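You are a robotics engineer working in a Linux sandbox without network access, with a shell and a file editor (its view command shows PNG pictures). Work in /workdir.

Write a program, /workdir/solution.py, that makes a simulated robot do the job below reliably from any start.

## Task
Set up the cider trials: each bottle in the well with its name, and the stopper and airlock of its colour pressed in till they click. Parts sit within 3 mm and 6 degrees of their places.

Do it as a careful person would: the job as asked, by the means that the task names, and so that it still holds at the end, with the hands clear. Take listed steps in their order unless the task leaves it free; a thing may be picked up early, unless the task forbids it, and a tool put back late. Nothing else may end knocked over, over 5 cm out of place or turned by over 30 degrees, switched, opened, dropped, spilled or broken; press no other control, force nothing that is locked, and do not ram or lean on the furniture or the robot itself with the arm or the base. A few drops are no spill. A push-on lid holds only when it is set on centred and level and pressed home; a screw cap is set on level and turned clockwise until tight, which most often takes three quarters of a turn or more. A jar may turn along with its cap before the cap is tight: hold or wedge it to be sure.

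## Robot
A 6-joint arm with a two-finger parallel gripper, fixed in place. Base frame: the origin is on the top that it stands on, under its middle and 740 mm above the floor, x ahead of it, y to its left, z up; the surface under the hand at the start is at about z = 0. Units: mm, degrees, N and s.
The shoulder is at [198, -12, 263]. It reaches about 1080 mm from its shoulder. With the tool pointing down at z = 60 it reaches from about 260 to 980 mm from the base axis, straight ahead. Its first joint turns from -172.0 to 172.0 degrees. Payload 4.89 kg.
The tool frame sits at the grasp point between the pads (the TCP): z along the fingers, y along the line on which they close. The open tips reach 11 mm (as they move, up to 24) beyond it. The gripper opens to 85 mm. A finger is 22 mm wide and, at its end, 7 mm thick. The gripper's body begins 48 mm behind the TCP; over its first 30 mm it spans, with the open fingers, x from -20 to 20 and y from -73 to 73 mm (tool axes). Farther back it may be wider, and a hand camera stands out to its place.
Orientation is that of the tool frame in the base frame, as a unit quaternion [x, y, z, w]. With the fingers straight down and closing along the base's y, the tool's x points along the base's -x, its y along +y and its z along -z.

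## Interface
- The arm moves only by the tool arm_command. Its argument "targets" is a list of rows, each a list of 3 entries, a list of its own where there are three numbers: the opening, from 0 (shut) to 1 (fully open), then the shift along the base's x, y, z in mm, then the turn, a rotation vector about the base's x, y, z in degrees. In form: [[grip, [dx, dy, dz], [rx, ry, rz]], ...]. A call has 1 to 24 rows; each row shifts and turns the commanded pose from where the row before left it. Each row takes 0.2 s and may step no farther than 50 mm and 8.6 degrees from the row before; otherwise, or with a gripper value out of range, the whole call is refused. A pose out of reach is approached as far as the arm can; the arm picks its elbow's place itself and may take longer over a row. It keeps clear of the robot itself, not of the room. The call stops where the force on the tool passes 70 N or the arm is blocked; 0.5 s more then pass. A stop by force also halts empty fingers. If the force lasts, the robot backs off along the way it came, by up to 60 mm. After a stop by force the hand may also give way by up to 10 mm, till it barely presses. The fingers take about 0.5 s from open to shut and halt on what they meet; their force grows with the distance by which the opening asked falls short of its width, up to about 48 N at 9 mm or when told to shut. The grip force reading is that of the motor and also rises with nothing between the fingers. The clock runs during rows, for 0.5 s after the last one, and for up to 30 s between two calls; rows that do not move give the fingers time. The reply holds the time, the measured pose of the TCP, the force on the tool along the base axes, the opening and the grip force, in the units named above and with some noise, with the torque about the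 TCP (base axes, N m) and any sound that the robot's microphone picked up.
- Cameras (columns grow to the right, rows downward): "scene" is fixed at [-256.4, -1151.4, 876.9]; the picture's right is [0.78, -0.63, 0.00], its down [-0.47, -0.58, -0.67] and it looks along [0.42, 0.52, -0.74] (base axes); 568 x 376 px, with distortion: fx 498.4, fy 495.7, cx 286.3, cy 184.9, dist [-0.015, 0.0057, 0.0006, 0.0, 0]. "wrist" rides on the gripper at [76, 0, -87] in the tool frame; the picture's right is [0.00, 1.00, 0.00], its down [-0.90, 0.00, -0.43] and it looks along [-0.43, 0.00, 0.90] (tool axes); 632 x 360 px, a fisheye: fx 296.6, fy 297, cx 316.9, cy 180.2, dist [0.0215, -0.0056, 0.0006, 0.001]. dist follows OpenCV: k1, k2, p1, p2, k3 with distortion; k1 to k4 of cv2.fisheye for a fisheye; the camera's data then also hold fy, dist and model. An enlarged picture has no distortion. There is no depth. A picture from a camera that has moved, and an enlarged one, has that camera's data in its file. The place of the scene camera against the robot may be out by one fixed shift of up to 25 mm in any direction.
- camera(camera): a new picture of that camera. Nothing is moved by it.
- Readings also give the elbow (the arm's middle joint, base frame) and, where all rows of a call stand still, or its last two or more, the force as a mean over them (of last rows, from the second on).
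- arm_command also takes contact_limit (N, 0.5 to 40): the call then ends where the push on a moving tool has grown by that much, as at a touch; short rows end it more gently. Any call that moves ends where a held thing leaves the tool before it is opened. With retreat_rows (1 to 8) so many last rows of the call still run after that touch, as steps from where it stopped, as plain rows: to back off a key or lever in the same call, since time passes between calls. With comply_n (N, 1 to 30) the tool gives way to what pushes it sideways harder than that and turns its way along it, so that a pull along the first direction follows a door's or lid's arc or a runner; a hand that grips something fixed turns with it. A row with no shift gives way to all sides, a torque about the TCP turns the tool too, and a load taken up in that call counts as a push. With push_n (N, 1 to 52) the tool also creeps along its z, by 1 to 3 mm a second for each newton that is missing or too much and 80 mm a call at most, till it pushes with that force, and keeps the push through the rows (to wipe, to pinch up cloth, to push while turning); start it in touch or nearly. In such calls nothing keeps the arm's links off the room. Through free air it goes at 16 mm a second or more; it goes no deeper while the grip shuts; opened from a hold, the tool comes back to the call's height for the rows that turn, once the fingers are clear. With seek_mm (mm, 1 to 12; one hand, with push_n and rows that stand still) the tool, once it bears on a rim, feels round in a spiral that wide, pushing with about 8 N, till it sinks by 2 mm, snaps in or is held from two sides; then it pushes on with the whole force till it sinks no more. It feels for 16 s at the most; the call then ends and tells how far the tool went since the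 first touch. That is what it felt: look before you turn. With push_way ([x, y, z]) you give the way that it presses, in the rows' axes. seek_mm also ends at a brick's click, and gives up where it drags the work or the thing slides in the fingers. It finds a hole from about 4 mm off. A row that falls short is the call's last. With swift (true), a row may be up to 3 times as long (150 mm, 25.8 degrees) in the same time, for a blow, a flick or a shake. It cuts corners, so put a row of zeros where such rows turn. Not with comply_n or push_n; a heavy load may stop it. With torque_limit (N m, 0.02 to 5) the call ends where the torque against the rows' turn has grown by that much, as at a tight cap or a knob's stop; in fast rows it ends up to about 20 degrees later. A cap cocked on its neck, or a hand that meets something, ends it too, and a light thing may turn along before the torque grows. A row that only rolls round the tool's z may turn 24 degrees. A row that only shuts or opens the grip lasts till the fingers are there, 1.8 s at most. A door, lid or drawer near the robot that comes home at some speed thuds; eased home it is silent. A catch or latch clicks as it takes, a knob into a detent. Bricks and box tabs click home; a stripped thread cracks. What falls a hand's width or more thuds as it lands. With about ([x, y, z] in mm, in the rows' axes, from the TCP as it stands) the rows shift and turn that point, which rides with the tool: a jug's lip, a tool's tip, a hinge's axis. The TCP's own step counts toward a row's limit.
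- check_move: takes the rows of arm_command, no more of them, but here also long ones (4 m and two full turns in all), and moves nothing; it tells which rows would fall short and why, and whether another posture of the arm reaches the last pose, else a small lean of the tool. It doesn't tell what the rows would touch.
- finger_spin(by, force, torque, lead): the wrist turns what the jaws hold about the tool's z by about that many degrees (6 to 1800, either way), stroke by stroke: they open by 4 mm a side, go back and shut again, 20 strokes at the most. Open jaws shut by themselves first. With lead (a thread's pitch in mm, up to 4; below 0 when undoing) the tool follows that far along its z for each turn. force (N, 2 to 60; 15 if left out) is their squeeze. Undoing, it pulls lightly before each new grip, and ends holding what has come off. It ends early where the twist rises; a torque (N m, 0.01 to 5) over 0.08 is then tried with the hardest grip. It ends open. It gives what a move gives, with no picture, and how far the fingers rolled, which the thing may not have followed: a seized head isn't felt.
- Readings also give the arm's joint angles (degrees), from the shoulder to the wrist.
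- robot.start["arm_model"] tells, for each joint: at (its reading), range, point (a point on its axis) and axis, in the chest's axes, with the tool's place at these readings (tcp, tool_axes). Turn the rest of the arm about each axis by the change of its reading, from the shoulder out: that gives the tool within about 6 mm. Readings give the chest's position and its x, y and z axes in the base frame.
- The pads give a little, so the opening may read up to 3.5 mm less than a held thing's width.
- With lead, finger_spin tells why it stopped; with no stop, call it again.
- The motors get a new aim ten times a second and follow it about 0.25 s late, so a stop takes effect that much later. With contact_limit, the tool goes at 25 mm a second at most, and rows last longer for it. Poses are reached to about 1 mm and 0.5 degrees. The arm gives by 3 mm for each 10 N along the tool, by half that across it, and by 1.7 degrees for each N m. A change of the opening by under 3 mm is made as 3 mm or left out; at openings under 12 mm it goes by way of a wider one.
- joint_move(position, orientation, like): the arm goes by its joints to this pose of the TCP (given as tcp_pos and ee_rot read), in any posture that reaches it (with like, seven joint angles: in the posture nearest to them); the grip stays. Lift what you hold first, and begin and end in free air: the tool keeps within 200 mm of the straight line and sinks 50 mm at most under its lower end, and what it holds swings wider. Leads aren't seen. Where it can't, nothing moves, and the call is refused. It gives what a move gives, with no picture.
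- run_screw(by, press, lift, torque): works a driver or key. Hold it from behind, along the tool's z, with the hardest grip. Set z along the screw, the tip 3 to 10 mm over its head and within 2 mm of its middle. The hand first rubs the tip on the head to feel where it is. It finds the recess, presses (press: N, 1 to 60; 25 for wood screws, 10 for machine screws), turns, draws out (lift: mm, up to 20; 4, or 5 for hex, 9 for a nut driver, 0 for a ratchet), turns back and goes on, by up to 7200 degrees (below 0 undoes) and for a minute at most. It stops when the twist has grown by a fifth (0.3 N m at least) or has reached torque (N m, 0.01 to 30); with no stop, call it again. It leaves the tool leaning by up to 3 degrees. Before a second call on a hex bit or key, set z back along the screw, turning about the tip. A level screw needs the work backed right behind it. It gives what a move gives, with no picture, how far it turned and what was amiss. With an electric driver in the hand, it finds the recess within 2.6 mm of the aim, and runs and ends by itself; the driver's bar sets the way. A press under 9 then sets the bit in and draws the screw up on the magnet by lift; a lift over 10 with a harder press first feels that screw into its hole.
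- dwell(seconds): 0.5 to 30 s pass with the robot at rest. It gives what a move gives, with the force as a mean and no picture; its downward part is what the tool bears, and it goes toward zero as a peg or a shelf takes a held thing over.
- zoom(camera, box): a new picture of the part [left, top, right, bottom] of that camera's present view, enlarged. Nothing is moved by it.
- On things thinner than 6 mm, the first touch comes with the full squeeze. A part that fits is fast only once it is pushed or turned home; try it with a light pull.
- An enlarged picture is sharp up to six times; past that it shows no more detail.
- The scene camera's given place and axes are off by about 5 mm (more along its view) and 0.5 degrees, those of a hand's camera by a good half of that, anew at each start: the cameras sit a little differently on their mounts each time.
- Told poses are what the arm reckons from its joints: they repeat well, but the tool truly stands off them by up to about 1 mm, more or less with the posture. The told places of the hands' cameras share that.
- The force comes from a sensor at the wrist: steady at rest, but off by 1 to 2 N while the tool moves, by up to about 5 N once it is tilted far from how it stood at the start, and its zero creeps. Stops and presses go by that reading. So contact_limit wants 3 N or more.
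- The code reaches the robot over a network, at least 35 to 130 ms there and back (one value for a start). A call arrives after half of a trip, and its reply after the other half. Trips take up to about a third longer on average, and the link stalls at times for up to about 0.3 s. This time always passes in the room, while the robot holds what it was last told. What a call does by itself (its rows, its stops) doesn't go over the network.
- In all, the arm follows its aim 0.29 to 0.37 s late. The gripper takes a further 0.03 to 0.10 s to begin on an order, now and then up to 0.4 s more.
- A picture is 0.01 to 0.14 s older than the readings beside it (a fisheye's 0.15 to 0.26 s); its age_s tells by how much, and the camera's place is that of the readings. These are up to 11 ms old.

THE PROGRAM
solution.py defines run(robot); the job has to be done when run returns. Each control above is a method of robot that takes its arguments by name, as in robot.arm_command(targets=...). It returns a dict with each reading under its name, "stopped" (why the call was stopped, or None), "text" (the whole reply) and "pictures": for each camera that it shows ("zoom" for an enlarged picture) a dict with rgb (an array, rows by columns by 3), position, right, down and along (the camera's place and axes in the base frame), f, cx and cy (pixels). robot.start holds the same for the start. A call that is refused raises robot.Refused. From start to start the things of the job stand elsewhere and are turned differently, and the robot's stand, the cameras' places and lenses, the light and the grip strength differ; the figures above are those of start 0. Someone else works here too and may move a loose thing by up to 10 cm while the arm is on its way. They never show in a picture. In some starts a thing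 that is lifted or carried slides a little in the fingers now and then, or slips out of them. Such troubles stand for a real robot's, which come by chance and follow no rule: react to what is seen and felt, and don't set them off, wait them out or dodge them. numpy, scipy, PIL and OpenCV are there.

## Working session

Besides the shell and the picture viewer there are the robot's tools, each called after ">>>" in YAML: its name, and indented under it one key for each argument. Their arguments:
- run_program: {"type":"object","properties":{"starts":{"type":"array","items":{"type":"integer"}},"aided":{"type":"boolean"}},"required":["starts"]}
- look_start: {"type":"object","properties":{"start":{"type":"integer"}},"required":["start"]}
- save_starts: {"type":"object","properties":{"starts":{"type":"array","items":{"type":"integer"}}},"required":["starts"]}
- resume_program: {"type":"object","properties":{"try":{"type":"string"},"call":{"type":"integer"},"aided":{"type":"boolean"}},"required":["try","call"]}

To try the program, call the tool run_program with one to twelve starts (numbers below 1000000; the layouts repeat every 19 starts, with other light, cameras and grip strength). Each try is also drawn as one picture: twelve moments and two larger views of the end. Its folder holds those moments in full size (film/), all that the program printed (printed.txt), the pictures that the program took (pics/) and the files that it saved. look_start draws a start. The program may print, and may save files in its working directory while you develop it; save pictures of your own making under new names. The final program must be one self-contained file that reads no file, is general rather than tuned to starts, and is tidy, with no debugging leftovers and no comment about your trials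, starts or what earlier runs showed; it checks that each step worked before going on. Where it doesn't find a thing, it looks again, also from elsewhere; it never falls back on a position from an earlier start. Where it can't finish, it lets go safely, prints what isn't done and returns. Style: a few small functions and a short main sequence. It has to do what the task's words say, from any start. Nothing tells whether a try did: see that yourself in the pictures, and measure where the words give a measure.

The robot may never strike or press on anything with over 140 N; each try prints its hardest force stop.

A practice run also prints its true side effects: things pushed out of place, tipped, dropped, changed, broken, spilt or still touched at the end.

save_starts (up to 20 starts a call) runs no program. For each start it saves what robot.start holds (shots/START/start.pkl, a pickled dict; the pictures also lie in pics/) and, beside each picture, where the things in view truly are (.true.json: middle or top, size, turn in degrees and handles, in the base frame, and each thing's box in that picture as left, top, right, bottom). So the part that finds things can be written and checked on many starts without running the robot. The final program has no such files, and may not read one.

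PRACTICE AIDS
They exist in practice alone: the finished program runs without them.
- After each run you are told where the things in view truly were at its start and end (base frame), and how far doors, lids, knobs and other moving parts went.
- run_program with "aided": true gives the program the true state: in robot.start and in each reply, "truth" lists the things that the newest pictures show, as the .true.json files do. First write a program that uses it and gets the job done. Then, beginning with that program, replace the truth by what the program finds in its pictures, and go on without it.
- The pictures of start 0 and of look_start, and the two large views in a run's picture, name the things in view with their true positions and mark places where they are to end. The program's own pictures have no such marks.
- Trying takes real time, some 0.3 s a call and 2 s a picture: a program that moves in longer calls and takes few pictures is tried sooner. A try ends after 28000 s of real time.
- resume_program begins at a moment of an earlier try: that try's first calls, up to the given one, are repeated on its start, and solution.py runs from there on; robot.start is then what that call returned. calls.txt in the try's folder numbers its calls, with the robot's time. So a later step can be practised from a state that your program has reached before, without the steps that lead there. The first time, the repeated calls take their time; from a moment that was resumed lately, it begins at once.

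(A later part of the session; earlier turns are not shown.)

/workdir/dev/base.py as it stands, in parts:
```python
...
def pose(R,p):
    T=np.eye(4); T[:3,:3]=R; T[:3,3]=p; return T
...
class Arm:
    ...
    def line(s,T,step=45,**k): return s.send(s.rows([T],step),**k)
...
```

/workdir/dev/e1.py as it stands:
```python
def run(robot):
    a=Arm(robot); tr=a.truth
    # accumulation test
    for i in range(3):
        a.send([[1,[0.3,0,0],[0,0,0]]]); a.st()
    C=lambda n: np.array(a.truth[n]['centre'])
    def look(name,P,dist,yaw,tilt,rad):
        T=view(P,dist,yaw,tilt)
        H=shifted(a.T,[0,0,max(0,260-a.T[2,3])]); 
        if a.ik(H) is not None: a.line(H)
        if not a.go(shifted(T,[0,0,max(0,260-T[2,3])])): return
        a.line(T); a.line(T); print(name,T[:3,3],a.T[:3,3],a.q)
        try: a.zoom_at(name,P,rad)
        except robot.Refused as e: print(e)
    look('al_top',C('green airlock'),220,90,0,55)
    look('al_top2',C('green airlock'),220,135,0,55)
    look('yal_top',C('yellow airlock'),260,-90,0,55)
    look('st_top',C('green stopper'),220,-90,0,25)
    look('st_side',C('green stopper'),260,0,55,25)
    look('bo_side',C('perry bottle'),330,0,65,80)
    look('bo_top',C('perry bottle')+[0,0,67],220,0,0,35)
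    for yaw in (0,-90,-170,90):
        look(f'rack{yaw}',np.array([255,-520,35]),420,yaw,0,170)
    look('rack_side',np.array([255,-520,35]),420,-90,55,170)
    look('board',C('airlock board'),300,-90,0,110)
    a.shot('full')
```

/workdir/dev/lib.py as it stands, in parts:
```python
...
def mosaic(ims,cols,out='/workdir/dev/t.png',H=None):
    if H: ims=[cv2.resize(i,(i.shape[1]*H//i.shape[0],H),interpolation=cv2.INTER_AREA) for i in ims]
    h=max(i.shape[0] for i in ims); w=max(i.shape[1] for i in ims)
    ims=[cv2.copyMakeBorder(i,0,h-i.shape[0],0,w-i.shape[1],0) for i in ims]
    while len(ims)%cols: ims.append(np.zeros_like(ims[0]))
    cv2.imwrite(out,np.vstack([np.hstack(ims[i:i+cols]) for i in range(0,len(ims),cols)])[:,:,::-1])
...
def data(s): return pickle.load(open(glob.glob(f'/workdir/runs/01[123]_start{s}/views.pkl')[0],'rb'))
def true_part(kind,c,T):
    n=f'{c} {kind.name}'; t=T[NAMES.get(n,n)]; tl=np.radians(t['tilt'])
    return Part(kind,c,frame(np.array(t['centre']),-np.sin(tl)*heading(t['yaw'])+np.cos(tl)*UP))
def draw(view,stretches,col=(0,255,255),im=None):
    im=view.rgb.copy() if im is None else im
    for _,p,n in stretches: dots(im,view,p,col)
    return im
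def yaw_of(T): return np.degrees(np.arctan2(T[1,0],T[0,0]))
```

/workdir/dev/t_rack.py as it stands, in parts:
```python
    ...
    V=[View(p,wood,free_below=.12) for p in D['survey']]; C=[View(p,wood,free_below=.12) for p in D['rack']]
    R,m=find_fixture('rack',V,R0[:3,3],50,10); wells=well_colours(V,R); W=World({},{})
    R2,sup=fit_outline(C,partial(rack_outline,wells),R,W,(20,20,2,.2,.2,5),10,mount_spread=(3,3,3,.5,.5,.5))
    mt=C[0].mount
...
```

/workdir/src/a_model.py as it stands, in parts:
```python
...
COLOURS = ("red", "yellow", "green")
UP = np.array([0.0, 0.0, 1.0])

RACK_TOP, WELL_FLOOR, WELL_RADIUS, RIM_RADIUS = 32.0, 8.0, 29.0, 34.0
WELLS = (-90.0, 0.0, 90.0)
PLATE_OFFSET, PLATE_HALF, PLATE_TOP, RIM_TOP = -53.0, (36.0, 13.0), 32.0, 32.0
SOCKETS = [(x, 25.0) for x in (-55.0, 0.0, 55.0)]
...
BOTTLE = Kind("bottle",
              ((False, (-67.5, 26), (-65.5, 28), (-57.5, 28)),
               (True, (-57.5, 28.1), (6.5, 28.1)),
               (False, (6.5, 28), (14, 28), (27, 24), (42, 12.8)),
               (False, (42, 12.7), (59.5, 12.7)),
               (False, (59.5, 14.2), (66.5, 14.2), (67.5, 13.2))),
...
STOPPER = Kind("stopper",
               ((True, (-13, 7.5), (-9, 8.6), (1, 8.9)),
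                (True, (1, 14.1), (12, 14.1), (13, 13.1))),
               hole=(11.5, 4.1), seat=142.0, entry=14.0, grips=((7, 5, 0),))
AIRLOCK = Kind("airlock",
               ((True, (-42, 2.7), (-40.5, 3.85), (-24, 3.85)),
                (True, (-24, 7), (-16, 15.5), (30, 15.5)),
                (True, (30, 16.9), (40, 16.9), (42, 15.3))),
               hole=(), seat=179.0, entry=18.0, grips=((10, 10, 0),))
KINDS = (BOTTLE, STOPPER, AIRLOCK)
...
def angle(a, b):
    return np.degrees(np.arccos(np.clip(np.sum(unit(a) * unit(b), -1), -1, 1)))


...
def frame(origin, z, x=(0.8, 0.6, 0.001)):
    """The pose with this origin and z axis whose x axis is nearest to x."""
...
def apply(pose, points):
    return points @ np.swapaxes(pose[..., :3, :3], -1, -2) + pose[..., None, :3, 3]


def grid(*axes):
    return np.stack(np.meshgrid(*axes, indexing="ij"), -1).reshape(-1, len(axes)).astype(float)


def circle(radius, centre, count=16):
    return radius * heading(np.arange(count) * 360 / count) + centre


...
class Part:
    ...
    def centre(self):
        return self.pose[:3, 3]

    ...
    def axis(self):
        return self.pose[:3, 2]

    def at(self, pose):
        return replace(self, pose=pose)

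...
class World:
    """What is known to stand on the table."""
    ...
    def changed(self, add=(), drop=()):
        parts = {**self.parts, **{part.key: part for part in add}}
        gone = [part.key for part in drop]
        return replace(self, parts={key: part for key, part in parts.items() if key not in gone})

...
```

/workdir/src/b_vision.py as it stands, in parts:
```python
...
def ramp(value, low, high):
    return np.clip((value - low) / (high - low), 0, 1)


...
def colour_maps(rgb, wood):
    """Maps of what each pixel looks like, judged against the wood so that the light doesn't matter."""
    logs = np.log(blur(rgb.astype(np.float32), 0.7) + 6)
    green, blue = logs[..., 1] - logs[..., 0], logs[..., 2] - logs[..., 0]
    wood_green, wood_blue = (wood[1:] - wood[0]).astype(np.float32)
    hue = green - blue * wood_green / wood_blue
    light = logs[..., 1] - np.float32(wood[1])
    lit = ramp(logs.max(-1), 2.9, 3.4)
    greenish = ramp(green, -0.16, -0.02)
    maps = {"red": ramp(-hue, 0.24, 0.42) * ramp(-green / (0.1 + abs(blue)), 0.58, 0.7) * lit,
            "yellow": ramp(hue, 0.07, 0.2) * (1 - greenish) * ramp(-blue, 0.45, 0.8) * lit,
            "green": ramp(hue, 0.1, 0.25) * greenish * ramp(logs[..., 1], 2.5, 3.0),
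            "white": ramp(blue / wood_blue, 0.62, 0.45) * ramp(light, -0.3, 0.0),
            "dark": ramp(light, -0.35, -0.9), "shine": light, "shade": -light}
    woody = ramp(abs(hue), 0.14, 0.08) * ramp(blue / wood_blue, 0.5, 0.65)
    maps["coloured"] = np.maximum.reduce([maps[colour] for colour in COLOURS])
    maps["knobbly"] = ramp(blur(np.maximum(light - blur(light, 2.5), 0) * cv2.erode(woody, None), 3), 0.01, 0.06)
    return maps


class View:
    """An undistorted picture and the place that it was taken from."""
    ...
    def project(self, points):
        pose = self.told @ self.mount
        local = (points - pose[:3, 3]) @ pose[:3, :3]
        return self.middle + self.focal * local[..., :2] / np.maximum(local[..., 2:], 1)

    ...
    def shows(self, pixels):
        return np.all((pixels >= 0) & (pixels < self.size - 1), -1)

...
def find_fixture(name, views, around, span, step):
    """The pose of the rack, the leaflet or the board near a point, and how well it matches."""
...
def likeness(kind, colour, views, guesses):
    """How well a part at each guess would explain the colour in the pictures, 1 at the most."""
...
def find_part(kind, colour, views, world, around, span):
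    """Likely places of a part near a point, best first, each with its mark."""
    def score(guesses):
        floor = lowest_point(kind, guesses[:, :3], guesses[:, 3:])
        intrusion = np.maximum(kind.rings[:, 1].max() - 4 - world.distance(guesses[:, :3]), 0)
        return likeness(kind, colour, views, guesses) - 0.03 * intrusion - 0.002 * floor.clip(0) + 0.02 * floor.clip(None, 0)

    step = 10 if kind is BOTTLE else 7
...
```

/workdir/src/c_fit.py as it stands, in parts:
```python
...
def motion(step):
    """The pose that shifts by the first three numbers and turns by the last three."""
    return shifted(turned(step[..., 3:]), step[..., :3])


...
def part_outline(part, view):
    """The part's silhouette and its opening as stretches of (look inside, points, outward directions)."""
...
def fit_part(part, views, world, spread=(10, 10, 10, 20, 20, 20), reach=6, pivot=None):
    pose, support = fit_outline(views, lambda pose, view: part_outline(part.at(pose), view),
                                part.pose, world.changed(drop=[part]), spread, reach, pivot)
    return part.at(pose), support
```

View /workdir/dev/t.png

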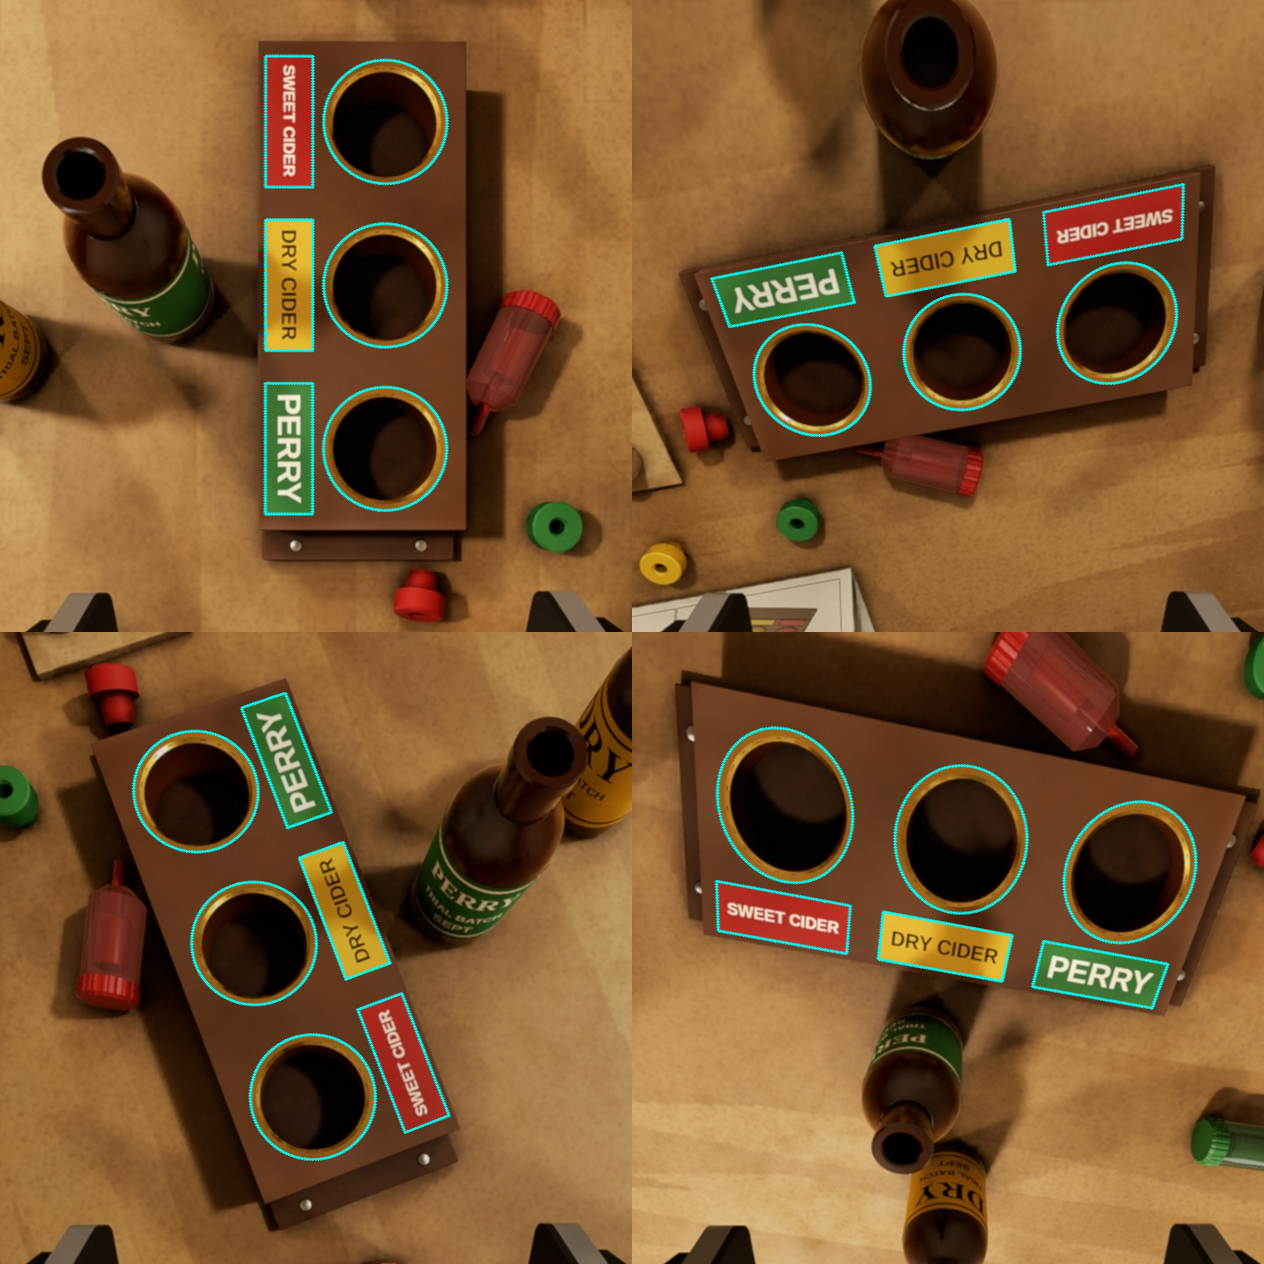

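```bash
cd /workdir; python3 - <<'E'
import numpy as np
R=np.load('dev/rackrows.npy'); s,k,j,o=R[:,:4].T; loc=R[:,4:7]; J=R[:,7:]
plate=j<3; xc=np.round(loc[:,0]/90)*90
dx=loc[:,0]-xc
A=np.c_[plate*J[:,0]*np.sign(dx)*(abs(dx)>35.99), plate*J[:,1]*(loc[:,1]<-65.99), plate*J[:,1]*(loc[:,1]>-40.01), plate*J[:,2], ~plate*(J[:,0]*dx+J[:,1]*loc[:,1])/34]
cols=[A]
for t in np.unique(s): cols.append((s==t)[:,None]*J[:,[0,1,2,5,6,7,8,9,10,11]])
x=np.linalg.lstsq(np.hstack(cols),o,rcond=None)[0]
print('halfx,ylow,yhigh,plate z,ring r',x[:5].round(2))
E
sed -i 's/RACK_TOP, WELL_FLOOR, WELL_RADIUS, RIM_RADIUS = 32.0/RACK_TOP, WELL_FLOOR, WELL_RADIUS, RIM_RADIUS = 36.0/; s/(36.0, 13.0), 32.0, 32.0/(36.0, 13.0), 36.4, 36.4/' src/a_model.py; sed -i 's/(20,20,2,.2,.2,5)/(20,20,1,.2,.2,5)/' dev/t_rack.py; python3 dev/t_rack.py
cat > dev/t_fit.py <<'E'
from lib import *
cal=pickle.load(open('dev/calib.pkl','rb')); E={k:[] for k in KINDS}; ims=[]; rng=np.random.default_rng(1)
for s in S:
    D=data(s); R,mt,wood,wells=cal[s]
    parts={(k,c):true_part(k,c,D['truth0']) for k in KINDS for c in COLOURS}; W=World({'rack':R},parts)
    for key,tp in parts.items():
        V=[View(p,wood,mt,.12) for p in D['close'][str(tp)]]; t=time.time()
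        p,sup=fit_part(tp.at(tp.pose@motion(rng.normal(size=6)*(2,2,2,5,5,0))),V,W)
        e=p.centre-tp.centre; a=angle(p.axis,tp.axis); E[key[0]].append([*e,a,sup,time.time()-t])
        if abs(e).max()>1.6 or a>3.5 or sup<.6:
            print(s,tp,e,round(a,1),round(sup,2),round(angle(tp.axis,UP))); ims+=[draw(v,part_outline(p,v)) for v in V]
for k,e in E.items(): print(k.name,'med',np.median(e,0),'rms',np.sqrt(np.mean(np.square(e),0)))
mosaic(ims[:18],6,H=330)
E
python3 dev/t_fit.py
```

```text
halfx,ylow,yhigh,plate z,ring r [ 0.09 -0.1   0.11 -0.16  0.02]
0 1.5 [2.03 3.97] [ 154.19 -549.48   -0.  ] -89.53 1.0 mount [-0.68 -0.2   3.32] [-0.07  0.25 -0.27] res 0.11 0.9
1 1.5 [-3.15  1.06] [ 253.78 -500.53    0.22] -89.7 1.0 mount [ 1.33  1.41 -3.53] [ 0.3   0.02 -0.35] res 0.07 0.8
2 1.42 [-1.15 -5.41] [ 206.11 -400.83   -0.22] -89.69 0.96 mount [0.67 0.31 2.55] [ 0.32 -0.17 -0.33] res 0.12 0.8
3 1.5 [-0.67 -2.93] [ 497.77 -279.91   -0.06] -45.23 1.0 mount [ 0.57 -1.09 -1.39] [ 0.02 -0.17  0.2 ] res 0.1 0.8
4 1.5 [-4.09 -4.59] [ 255.82 -499.52   -0.12] -90.01 0.99 mount [-3.21 -0.99 -1.84] [ 0.26 -0.13 -0.08] res 0.1 0.8
5 1.06 [-0.32 -5.97] [ 304.39 -540.08   -0.3 ] -89.96 0.93 mount [-0.59  2.32  0.72] [ 0.31 -0.25 -0.18] res 0.1 0.8
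6 1.5 [ 1.02 -0.15] [ 206.   -599.5     0.73] -90.05 1.0 mount [3.62 0.57 0.58] [ 0.03 -0.15 -0.34] res 0.06 0.8
7 1.5 [0.64 1.4 ] [ 152.69 -549.89   -0.64] -90.44 1.0 mount [-0.14  2.41 -0.12] [ 0.1  -0.01  0.43] res 0.15 0.8
8 1.5 [-3.86  0.38] [ 305.47 -550.54   -0.23] -89.07 0.98 mount [ 1.94 -1.75 -0.47] [ 0.07 -0.11 -1.1 ] res 0.14 0.8
9 1.5 [ 0.35 -0.86] [ 154.87 -598.51    0.77] -89.7 1.0 mount [ 0.51  1.13 -5.16] [-0.09 -0.23 -0.5 ] res 0.1 0.9
10 1.5 [-3.34  0.04] [ 203.21 -398.69    0.02] -89.18 1.0 mount [ 1.62 -3.27 -0.09] [-0.06  0.01 -0.55] res 0.12 0.8
12 1.5 [1.84 1.63] [ 156.34 -549.78    0.05] -89.93 1.0 mount [-1.29 -0.32  4.39] [ 0.04  0.31 -0.03] res 0.04 0.9
13 1.5 [-2.47  2.96] [ 255.35 -451.6    -0.26] -89.78 1.0 mount [ 1.52 -0.56  5.51] [0.54 0.05 0.18] res 0.07 0.8
14 1.49 [-4.7  -3.95] [ 462.24 -313.62   -0.33] -45.82 1.0 mount [ 0.66 -1.38 -5.15] [0.32 0.   0.96] res 0.11 0.9
15 1.5 [1.03 2.11] [ 304.6  -448.97   -0.29] -89.69 1.0 mount [ 0.01  1.34 -0.14] [ 0.01  0.25 -0.25] res 0.1 0.8
16 1.5 [ 3.08 -2.92] [ 460.81 -244.36   -0.38] -44.93 0.99 mount [-0.2  -0.09  1.91] [ 0.17 -0.37  0.1 ] res 0.08 0.8
17 1.5 [ 1.45 -3.59] [ 532.87 -241.42    0.36] -44.27 0.99 mount [ 1.43 -2.65  3.61] [ 0.05 -0.06 -0.63] res 0.08 0.8
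18 1.42 [0.75 5.04] [ 427.98 -209.61    0.05] -44.7 0.93 mount [-1.37  2.1   3.46] [-0.03  0.16 -0.2 ] res 0.08 0.8
0 green bottle [-4.13  1.35 -0.71] 3.3 0.48 0
0 red stopper [-1.96 -4.15 -1.29] 20.6 0.38 65
0 yellow stopper [-0.45 -0.97 -0.31] 3.6 0.95 0
0 red airlock [-0.   -0.57 -2.68] 4.8 0.3 89
1 red bottle [-0.2  -1.2  -0.94] 0.9 0.58 0
1 green bottle [-1.76 -0.9  -0.59] 0.3 0.65 0
1 red airlock [-1.12 -1.03 -1.13] 0.2 0.49 89
2 green bottle [  0.79  -2.1  -14.61] 8.2 0.37 0
2 yellow stopper [-0.08 -0.76 -0.4 ] 5.6 0.79 0
2 red airlock [ 0.92 -1.48  0.71] 0.7 0.52 89
2 green airlock [ 1.83 -1.77 -1.24] 0.3 0.94 89
3 red bottle [-3.11 -3.35 -0.8 ] 2.7 0.48 0
3 green stopper [-2.   -4.9   2.69] 51.0 0.42 65
3 red airlock [-1.05 -1.24 -0.74] 3.5 0.48 89
4 red bottle [ 1.01  0.78 -0.85] 0.5 0.58 0
4 yellow stopper [1.05 0.48 0.33] 5.4 0.95 0
4 red airlock [ 0.33 -0.21 -1.45] 3.7 0.45 89
4 green airlock [0.9  0.36 0.14] 21.7 0.93 83
5 red bottle [-2.42 -0.54 -0.51] 6.6 0.42 0
5 yellow stopper [-1.13  0.16  0.17] 3.8 0.94 0
5 green stopper [-0.97 -1.    0.03] 5.0 0.92 0
5 red airlock [4.   7.96 1.74] 27.5 0.06 89
5 yellow airlock [8.16 6.85 3.26] 17.7 0.1 89
6 yellow stopper [ 0.86 -0.5   0.14] 6.1 0.93 0
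6 green stopper [ 0.27 -0.77  0.37] 6.2 0.92 0
6 red airlock [-0.1   0.19 -1.03] 0.2 0.48 89
6 green airlock [0.25 0.3  1.65] 0.6 0.94 89
7 red bottle [-4.99  2.62 -0.49] 2.9 0.52 0
7 yellow bottle [-1.97  0.92 -0.7 ] 0.2 0.72 0
7 red stopper [-2.48  0.12 -0.27] 0.8 0.93 0
7 yellow stopper [-2.86  0.74  0.51] 0.2 0.95 0
7 green stopper [-2.53  1.23  0.24] 2.3 0.94 0
7 red airlock [-2.57  0.88 -0.16] 0.4 0.67 89
7 green airlock [-1.8   1.33  0.81] 0.8 0.94 89
8 yellow bottle [ 2.45 -1.72 -0.05] 0.4 0.64 0
8 green bottle [ 1.   -1.87 -0.58] 0.4 0.62 0
8 red stopper [ 1.85 -1.22  0.02] 1.3 0.94 0
8 green stopper [ 2.14 -1.34  0.35] 4.3 0.93 0
8 red airlock [ 0.58 -1.   -1.29] 1.7 0.58 89
8 yellow airlock [ 1.18 -1.96  0.02] 0.6 0.64 89
9 red bottle [1.57 1.47 2.18] 0.6 0.71 0
9 red stopper [ 0.59  1.62 -0.6 ] 2.3 0.95 0
9 yellow stopper [0.84 0.65 0.1 ] 5.6 0.93 0
9 red airlock [0.25 1.13 0.54] 0.6 0.5 89
9 yellow airlock [0.19 1.26 1.74] 0.7 0.82 89
9 green airlock [ -7.06 -10.35   0.98] 11.7 0.17 95
10 red bottle [-3.56  2.21 -0.55] 3.1 0.54 0
10 green bottle [-1.26 -0.26 -1.02] 0.6 0.58 0
10 red stopper [-2.27  0.06 -1.11] 2.0 0.92 0
10 yellow stopper [-1.86  1.15  0.76] 3.6 0.94 0
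10 red airlock [-1.77  0.76 -0.31] 0.5 0.5 89
10 yellow airlock [ 0.14  6.32 13.48] 32.5 0.1 96
10 green airlock [-1.6   0.78  0.6 ] 1.3 0.92 89
12 yellow bottle [ 1.38  0.54 -1.62] 0.4 0.71 0
12 red airlock [ 1.15  0.43 -0.6 ] 0.4 0.46 89
12 yellow airlock [ 0.31 12.24 -6.3 ] 19.3 0.1 89
13 red bottle [ 0.83 -1.77 -0.7 ] 0.5 0.7 0
13 yellow bottle [ 0.33 -1.72 -0.68] 0.1 0.72 0
13 green bottle [ 1.15 -1.84 -0.73] 0.4 0.71 0
13 yellow stopper [ 0.89 -1.9   0.19] 1.9 0.93 0
13 green stopper [ 0.35 -1.58  0.56] 12.8 0.88 158
13 red airlock [ 0.47 -2.14 -0.29] 0.4 0.55 89
13 green airlock [-1.02  5.86 -0.12] 40.1 0.17 89
14 yellow bottle [-0.46  1.9  -1.11] 1.0 0.7 0
14 red stopper [-0.28  1.82 -0.73] 0.6 0.94 0
14 green stopper [-1.55  1.93 -1.01] 1.9 0.94 0
14 red airlock [-0.61  1.51 -0.14] 1.4 0.55 89
14 green airlock [-0.78  1.62 -1.1 ] 1.3 0.92 89
15 yellow stopper [-0.84  0.74  0.87] 5.2 0.82 0
15 red airlock [ 2.71  1.67 -2.41] 4.9 0.69 0
16 red bottle [-1.77 -0.75  0.01] 0.4 0.71 0
16 yellow bottle [-1.58 -0.76 -1.7 ] 0.4 0.63 0
16 red stopper [-1.86 -0.36 -0.  ] 3.1 0.93 0
16 yellow stopper [-1.02 -0.48 -0.22] 5.6 0.94 0
16 green stopper [ 1.37 -1.48  0.06] 6.7 0.43 65
16 red airlock [4.12 5.71 6.29] 16.8 0.01 89
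16 yellow airlock [-12.31   3.31  -4.01] 7.9 0.03 89
16 green airlock [-2.63 -1.19 -0.61] 1.0 0.81 89
17 red bottle [ 0.01  1.75 -0.63] 0.6 0.7 0
17 yellow bottle [-0.82  1.88 -1.  ] 0.5 0.71 0
17 green bottle [-0.44  2.43  0.26] 0.6 0.72 0
17 red stopper [-1.35  1.9   0.91] 2.4 0.94 0
17 yellow stopper [-0.66  2.61  1.41] 3.6 0.95 0
17 green stopper [-0.1   0.96  0.23] 5.0 0.93 0
17 red airlock [-0.66  1.97  1.34] 0.8 0.55 89
17 yellow airlock [ 3.84 -7.51 -2.51] 35.1 0.14 89
17 green airlock [-0.25  1.03  1.64] 0.9 0.91 89
18 red bottle [ 0.03 -1.75 -0.62] 0.5 0.69 0
18 red stopper [ 0.47 -2.7  -1.18] 3.6 0.93 0
18 yellow stopper [ 0.36 -1.71  0.38] 1.1 0.94 0
18 green stopper [ 1.   -1.55  0.02] 4.2 0.94 0
18 red airlock [-2.92 -1.36 -5.63] 1.3 0.39 89
18 yellow airlock [-2.82 -5.23 -4.5 ] 25.1 0.4 51
18 green airlock [-6.24  3.38 -2.83] 32.2 0.15 89
bottle med [-0.11 -0.04 -0.67  0.43  0.7   0.19] rms [1.56 1.27 2.17 1.72 0.67 0.19]
stopper med [-0.09 -0.22  0.07  2.53  0.94  0.05] rms [1.23 1.45 0.67 8.31 0.91 0.05]
airlock med [-0.16  0.36 -0.13  1.14  0.68  0.07] rms [ 2.83  3.43  2.73 12.23  0.67  0.07]
```

View /workdir/dev/t.png

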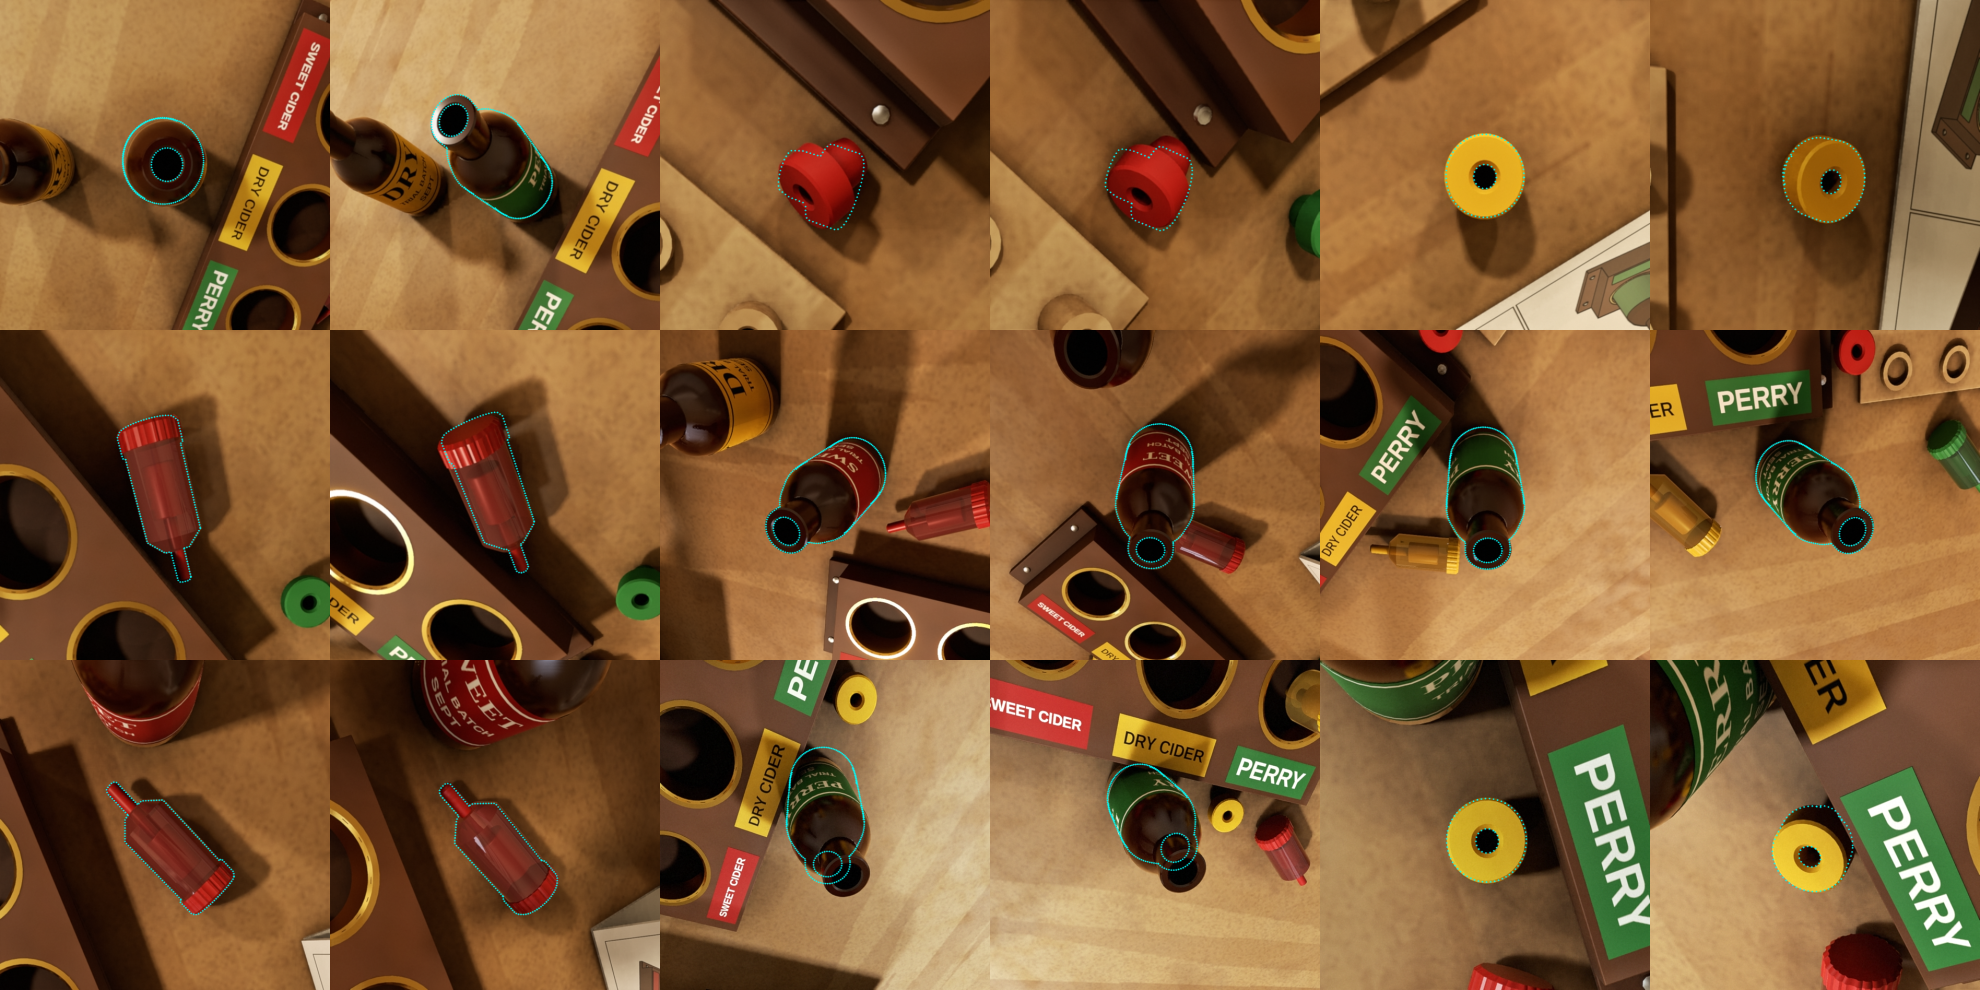

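```bash
cd /workdir; sed -i "s/R0\[:3,3\],50,10/R0[:3,3],150,12/" dev/t_rack.py; python3 dev/t_rack.py | awk '{print $1,$2}' | tr '\n' ' '
cat > dev/t_col.py <<'E'
from lib import *
import matplotlib; matplotlib.use('Agg'); import matplotlib.pyplot as plt
cal=pickle.load(open('dev/calib.pkl','rb')); C={}
def add(n,v,P,wood):
    u=v.project(P); ok=v.shows(u); u=u[ok].astype(int); L=np.log(v.smooth[u[:,1],u[:,0]]+6)
    g,b=L[:,1]-L[:,0],L[:,2]-L[:,0]; wg,wb=wood[1:]-wood[0]
    C.setdefault(n,[]).append(np.c_[g-b*wg/wb,b/wb,L[:,1]-wood[1],g,b])
rng=np.random.default_rng(0)
for s in S:
    D=data(s); R,mt,wood,wells=cal[s]; print(s,wood[1:]-wood[0],end='; ')
    for c in COLOURS:
        tp=true_part(AIRLOCK,c,D['truth0'])
        for p in D['close'][str(tp)]:
            v=View(p,wood,mt,.12)
            if abs(angle(tp.axis,UP)-89)<1 and abs(tp.centre[2]-16)<.5:
                q,sup=fit_part(tp,[v],World({},{}),(2,2,.1,1,1,1),3)
                if sup>.4:
                    F=frame(q.centre,q.axis,UP)
                    add(c+' body',v,apply(F,rng.uniform(-1,1,(25,3))*(0,13,20)+(0,0,6)),wood)
        tp=true_part(STOPPER,c,D['truth0'])
        v=View(D['close'][str(tp)][1],wood,mt,.12)
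        if tp.axis[2]>.99: add(c+' solid',v,apply(tp.pose,circle(9,(0,0,12),12)),wood)
        tp=true_part(BOTTLE,c,D['truth0'])
        v=View(D['close'][str(tp)][1],wood,mt,.12); add('glass',v,apply(tp.pose,rng.uniform(-1,1,(10,3))*(10,10,3)+(0,0,32)),wood)
    for p in D['rack']:
        v=View(p,wood,mt,.12); add('rack',v,apply(R,grid((-45,45,128,-128),(-30,30),[36])),wood)
        add('rack side',v,apply(R,grid((-143,143),(-20,0,20),[6])),wood)
        add('wood',v,apply(R,rng.uniform(-1,1,(15,3))*(150,15,0)+(0,75,0)),wood)
f,a=plt.subplots(1,2,figsize=(18,9))
for n,col in (('wood','tan'),('glass','k'),('rack','saddlebrown'),('rack side','purple'),('red body','salmon'),('red solid','r'),('yellow body','khaki'),('yellow solid','orange'),('green body','lightgreen'),('green solid','g')):
    x=np.vstack(C[n]); a[0].scatter(x[:,0],x[:,1],s=5,c=col,label=n); a[1].scatter(x[:,0],x[:,2],s=5,c=col)
a[0].legend(); [k.grid() for k in a]; plt.tight_layout(); plt.savefig('dev/t.png',dpi=90)
E
python3 dev/t_col.py
```

```text
0 1.5 1 1.5 2 1.42 3 1.5 4 1.5 5 1.5 6 1.5 7 1.5 8 1.5 9 1.5 10 1.5 12 1.5 13 1.5 14 1.49 15 1.5 16 1.5 17 1.5 18 1.42 Traceback (most recent call last):
  File "/workdir/dev/t_col.py", line 2, in <module>
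    import matplotlib; matplotlib.use('Agg'); import matplotlib.pyplot as plt
    ^^^^^^^^^^^^^^^^^
ModuleNotFoundError: No module named 'matplotlib'
```

```bash
cd /workdir; python3 - <<'E'
s=open('dev/t_col.py').read()
s=s.replace("import matplotlib; matplotlib.use('Agg'); import matplotlib.pyplot as plt\n","")
s=s[:s.index('f,a=plt')]+'''
def plot(ix,iy,xr,yr):
    im=np.full((800,900,3),255,np.uint8); f=lambda x,y:(int((x-xr[0])/(xr[1]-xr[0])*900),int(800-(y-yr[0])/(yr[1]-yr[0])*800))
    for x in np.arange(-2,2,.2): cv2.line(im,f(x,-9),f(x,9),(220,220,220)); cv2.putText(im,'%.1f'%x,(f(x,0)[0],795),0,.4,(0,0,0))
    for y in np.arange(-4,4,.25): cv2.line(im,f(-9,y),f(9,y),(220,220,220)); cv2.putText(im,'%.2f'%y,(0,f(0,y)[1]),0,.4,(0,0,0))
    for n,col in (('wood',(0,160,255)),('glass',(0,0,0)),('rack',(130,70,20)),('rack side',(140,0,200)),('red body',(255,140,160)),('red solid',(255,0,0)),('yellow body',(210,210,0)),('yellow solid',(255,150,0)),('green body',(120,230,120)),('green solid',(0,130,0))):
        for r in np.vstack(C[n]): cv2.circle(im,f(r[ix],r[iy]),1,col,-1)
    return im
mosaic([plot(0,1,(-1.2,1.2),(-.5,2.2)),plot(0,2,(-1.2,1.2),(-2.5,1))],2)
'''
open('dev/t_col.py','w').write(s)
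E
python3 dev/t_col.py
```

```text
0 [-0.37 -0.96]; 1 [-0.41 -1.03]; 2 [-0.3  -0.78]; 3 [-0.37 -0.92]; 4 [-0.38 -0.93]; 5 [-0.4  -0.99]; 6 [-0.35 -0.89]; 7 [-0.31 -0.78]; 8 [-0.34 -0.9 ]; 9 [-0.39 -0.95]; 10 [-0.36 -0.89]; 12 [-0.35 -0.89]; 13 [-0.35 -0.89]; 14 [-0.34 -0.9 ]; 15 [-0.41 -1.  ]; 16 [-0.39 -0.94]; 17 [-0.36 -0.92]; 18 [-0.39 -0.95]; 
```

View /workdir/dev/t.png

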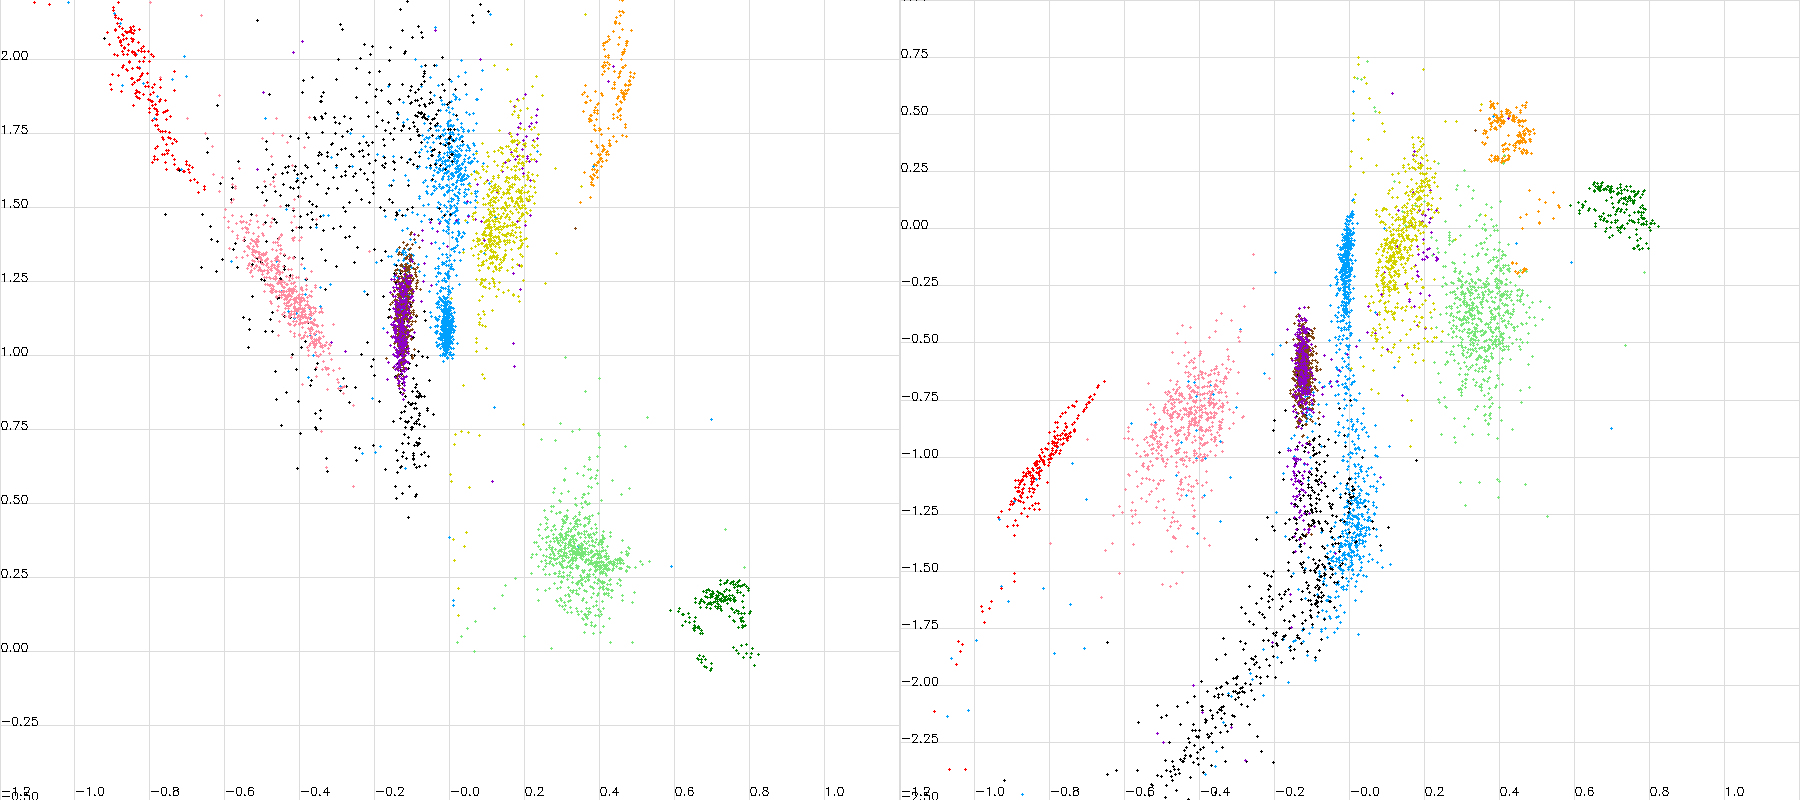

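```bash
cd /workdir; python3 - <<'E'
s=open('src/b_vision.py').read()
i=s.index('    lit = ramp(logs.max(-1)'); j=s.index('            "white": ramp(')
s=s[:i]+'''    greenish = ramp(green, -0.13, -0.01)
    maps = {"red": ramp(-hue, 0.17, 0.32) * ramp(light - 1.8 * hue, -1.2, -0.8),
            "yellow": ramp(hue + 0.06 * np.minimum(light + 0.4, 0), 0.03, 0.11) * ramp(-blue, 0.45, 0.8) * (1 - greenish),
            "green": ramp(hue, 0.1, 0.22) * greenish * ramp(logs[..., 1], 2.5, 3.0),
'''+s[j:]
s=s.replace('''        return likeness(kind, colour, views, guesses) - 0.03 * intrusion - 0.002 * floor.clip(0) + 0.02 * floor.clip(None, 0)
''','''        leaning = (kind is BOTTLE) * abs(guesses[:, 5]) * np.hypot(guesses[:, 3], guesses[:, 4])
        return (likeness(kind, colour, views, guesses) - 0.03 * intrusion - 0.6 * leaning
                - np.maximum(0.002 * floor, -0.02 * floor))
''')
open('src/b_vision.py','w').write(s)
E
cat > dev/t_find.py <<'E'
from lib import *
cal=pickle.load(open('dev/calib.pkl','rb')); ims=[]; out={}
for s in ([int(a) for a in sys.argv[1:]] or S):
    D=data(s); R,mt,wood,wells=cal[s]; t=time.time()
    V=[View(p,wood,mt,.12) for p in D['survey']]; C=[View(p,wood,mt,.12) for p in D['rack']]
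    Lf,m=find_fixture('leaflet',V,R[:3,3],500,20); B,mb=find_fixture('board',V,R[:3,3],420,10)
    T=D['truth']; bc=np.array(T['airlock board']['centre'])
    print(s,'leaf',((Lf@[0,96,0,1])[:2]-T['leaflet']['centre'][:2]),round(yaw_of(Lf)-T['leaflet']['yaw'],1),round(m,2),'board',(B[:3,3]-bc)[:2],round(yaw_of(B)),T['airlock board']['yaw'],round(mb,2),round(time.time()-t,1))
    W=World({'rack':R,'leaflet':Lf},{}); line=''
    for k in (BOTTLE,AIRLOCK,STOPPER):
        for c in COLOURS:
            tp=true_part(k,c,D['truth0']); g=find_part(k,c,V,W,R[:3,3],520); p,m=g[0]
            e=np.linalg.norm(p.centre-tp.centre); other=max([m2 for q,m2 in g if np.linalg.norm(q.centre-p.centre)>45],default=0)
            line+=f'{c[0]}{k.name[0]} {e:.0f}/{abs(angle(p.axis,UP)-angle(tp.axis,UP)):.0f} {m:.2f} {other:.2f}{" !!!" if e>12 else ""} | '
            W=W.changed(add=[p])
    print('   ',line,round(time.time()-t,1)); out[s]=(W,B)
pickle.dump({s:(W.fixtures,{(k[0].name,k[1]):p.pose for k,p in W.parts.items()},B) for s,(W,B) in out.items()},open('dev/found.pkl','wb'))
E
python3 dev/t_find.py
```

```text
0 leaf [ 0.8  -2.94] -0.1 0.73 board [-2.3  -0.59] -90 -90.0 1.27 1.7
    rb 266/89 0.46 0.00 !!! | yb 8/1 0.75 0.48 | gb 239/1 0.50 0.45 !!! | ra 187/33 0.59 0.56 !!! | ya 158/61 0.76 0.66 !!! | ga 273/66 0.59 0.00 !!! | rs 5/36 0.88 0.00 | ys 123/88 0.66 0.57 !!! | gs 162/140 0.55 0.52 !!! |  7.0
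1 leaf [-1.27 -0.23] -0.1 0.71 board [-2.82 -3.08] -89 -90.0 1.24 1.7
    rb 4/2 0.63 0.44 | yb 3/5 0.76 0.50 | gb 137/91 0.46 0.44 !!! | ra 3/1 0.84 0.58 | ya 5/12 0.85 0.70 | ga 271/67 0.53 0.00 !!! | rs 12/147 0.90 0.00 !!! | ys 17/125 0.75 0.00 !!! | gs 195/133 0.48 0.44 !!! |  6.6
2 leaf [ 2.1 -2.3] 0.0 0.59 board [-1.28 -1.41] -90 -90.0 1.25 1.6
    rb 2/1 0.81 0.46 | yb 521/90 0.58 0.51 !!! | gb 348/2 0.49 0.46 !!! | ra 3/3 0.88 0.54 | ya 3/4 0.79 0.64 | ga 244/55 0.59 0.50 !!! | rs 9/173 0.92 0.00 | ys 11/135 0.89 0.00 | gs 232/82 0.56 0.46 !!! |  6.6
3 leaf [-0.65 -1.53] -0.2 0.71 board [-3.12 -1.27] -42 -40.0 1.21 1.6
    rb 414/90 0.49 0.00 !!! | yb 3/2 0.77 0.50 | gb 431/90 0.50 0.50 !!! | ra 288/61 0.59 0.58 !!! | ya 22/9 0.78 0.67 !!! | ga 255/72 0.51 0.42 !!! | rs 365/163 0.50 0.47 !!! | ys 8/129 0.76 0.68 | gs 91/88 0.53 0.41 !!! |  6.6
4 leaf [-0.4  -0.17] 0.4 0.7 board [-0.78 -0.33] -91 -92.0 1.28 1.6
    rb 4/1 0.77 0.46 | yb 5/0 0.84 0.59 | gb 573/0 0.51 0.50 !!! | ra 2/5 0.89 0.57 | ya 2/2 0.74 0.71 | ga 402/87 0.55 0.47 !!! | rs 10/134 0.89 0.00 | ys 8/133 0.82 0.00 | gs 137/164 0.52 0.50 !!! |  7.1
5 leaf [ 1.16 -3.71] 0.3 0.74 board [-3.   -1.67] -88 -87.0 1.15 1.5
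    rb 361/90 0.53 0.00 !!! | yb 404/1 0.47 0.43 !!! | gb 3/1 0.74 0.50 | ra 477/29 0.59 0.54 !!! | ya 10/4 0.68 0.67 | ga 2/7 0.85 0.00 | rs 11/152 0.93 0.00 | ys 276/154 0.62 0.59 !!! | gs 13/156 0.91 0.00 !!! |  6.4
6 leaf [ 2.53 -1.41] -0.9 0.71 board [-2.94  0.13] -89 -88.0 1.27 1.5
    rb 3/1 0.79 0.55 | yb 266/90 0.47 0.34 !!! | gb 7/1 0.77 0.48 | ra 2/1 0.86 0.00 | ya 174/25 0.68 0.64 !!! | ga 1/1 0.88 0.55 | rs 10/145 0.90 0.00 | ys 3/16 0.82 0.55 | gs 7/149 0.91 0.00 |  6.2
7 leaf [-7.22 -2.83] -0.7 0.77 board [-5.13 -0.87] -90 -90.0 1.18 1.5
    rb 202/91 0.43 0.43 !!! | yb 152/90 0.46 0.45 !!! | gb 6/1 0.73 0.49 | ra 291/28 0.63 0.60 !!! | ya 230/19 0.68 0.64 !!! | ga 5/9 0.83 0.60 | rs 9/133 0.90 0.00 | ys 9/66 0.62 0.44 | gs 13/140 0.90 0.00 !!! |  5.8
8 leaf [ 5.32 -2.31] -0.0 0.71 board [ 3.27 -3.93] -90 -90.0 1.17 1.5
    rb 39/90 0.43 0.41 !!! | yb 10/1 0.69 0.45 | gb 527/0 0.57 0.38 !!! | ra 3/4 0.79 0.61 | ya 8/16 0.78 0.67 | ga 450/81 0.56 0.55 !!! | rs 8/117 0.85 0.00 | ys 9/88 0.76 0.00 | gs 450/92 0.57 0.43 !!! |  6.1
9 leaf [ 1.21 -0.88] -0.3 0.79 board [-3.37 -0.72] -89 -89.0 1.31 1.5
    rb 5/1 0.78 0.52 | yb 4/0 0.75 0.47 | gb 1/2 0.64 0.51 | ra 1/2 0.89 0.00 | ya 4/1 0.76 0.68 | ga 1/5 0.85 0.51 | rs 12/139 0.90 0.00 !!! | ys 13/127 0.76 0.00 !!! | gs 14/174 0.91 0.00 !!! |  6.2
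10 leaf [ 2.35 39.92] 1.3 0.54 board [-1.42 -0.23] -89 -90.0 1.22 1.5
    rb 235/90 0.45 0.42 !!! | yb 279/89 0.48 0.41 !!! | gb 465/91 0.51 0.43 !!! | ra 89/69 0.61 0.57 !!! | ya 164/39 0.64 0.63 !!! | ga 216/78 0.55 0.50 !!! | rs 229/131 0.46 0.46 !!! | ys 10/144 0.82 0.00 | gs 246/104 0.46 0.45 !!! |  6.0
12 leaf [ 1.71 -1.32] -0.1 0.8 board [-2.16 -1.  ] -89 -89.0 1.27 1.7
    rb 124/90 0.48 0.44 !!! | yb 341/90 0.43 0.42 !!! | gb 132/90 0.50 0.42 !!! | ra 436/55 0.63 0.61 !!! | ya 217/36 0.71 0.71 !!! | ga 195/65 0.60 0.00 !!! | rs 549/105 0.57 0.00 !!! | ys 5/143 0.82 0.00 | gs 257/169 0.52 0.48 !!! |  6.3
13 leaf [ 4.92 -4.68] 0.2 0.7 board [-3.13 -2.67] -99 -99.0 1.33 1.6
    rb 4/1 0.68 0.41 | yb 634/90 0.62 0.61 !!! | gb 362/90 0.47 0.42 !!! | ra 4/1 0.84 0.58 | ya 3/6 0.87 0.66 | ga 173/73 0.58 0.47 !!! | rs 9/143 0.91 0.00 | ys 10/131 0.84 0.00 | gs 107/10 0.51 0.40 !!! |  7.0
14 leaf [ 0.74 -5.36] -1.1 0.69 board [-4.78 -1.32] -45 -45.0 1.11 1.6
    rb 9/3 0.66 0.48 | yb 4/2 0.75 0.45 | gb 10/1 0.64 0.44 | ra 4/1 0.77 0.61 | ya 8/4 0.76 0.65 | ga 5/7 0.78 0.00 | rs 8/133 0.88 0.00 | ys 9/125 0.75 0.00 | gs 8/136 0.89 0.00 |  6.7
15 leaf [-0.39  1.07] -0.1 0.78 board [-2.98 -1.07] -73 -73.0 1.01 1.7
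    rb 6/2 0.68 0.42 | yb 137/90 0.37 0.31 !!! | gb 2/0 0.76 0.45 | ra 5/4 0.74 0.59 | ya 86/36 0.66 0.44 !!! | ga 3/12 0.79 0.56 | rs 7/158 0.90 0.00 | ys 9/49 0.66 0.46 | gs 9/158 0.92 0.00 |  7.0
16 leaf [ 0.39 -1.58] -0.7 0.8 board [-2.82 -2.6 ] -43 -42.0 1.25 1.7
    rb 4/2 0.72 0.44 | yb 5/2 0.80 0.46 | gb 266/90 0.43 0.41 !!! | ra 3/1 0.81 0.59 | ya 7/3 0.79 0.72 | ga 187/69 0.55 0.51 !!! | rs 9/124 0.92 0.00 | ys 6/100 0.72 0.60 | gs 102/6 0.47 0.42 !!! |  6.8
17 leaf [2.77 6.3 ] 0.3 0.71 board [0.34 1.17] -34 -34.0 1.28 1.7
    rb 5/1 0.67 0.47 | yb 5/2 0.75 0.44 | gb 691/0 0.42 0.41 !!! | ra 5/3 0.84 0.61 | ya 4/5 0.75 0.60 | ga 5/3 0.84 0.00 | rs 11/150 0.89 0.00 | ys 8/128 0.81 0.00 | gs 347/148 0.49 0.46 !!! |  6.6
18 leaf [ 4.52 -0.95] 0.4 0.73 board [ 0.07 -3.42] -44 -45.0 1.36 1.5
    rb 4/2 0.75 0.49 | yb 2/3 0.76 0.47 | gb 1/1 0.79 0.46 | ra 1/3 0.88 0.53 | ya 365/99 0.78 0.62 !!! | ga 5/14 0.81 0.00 | rs 4/14 0.92 0.00 | ys 372/157 0.61 0.58 !!! | gs 7/154 0.91 0.00 |  6.1
```

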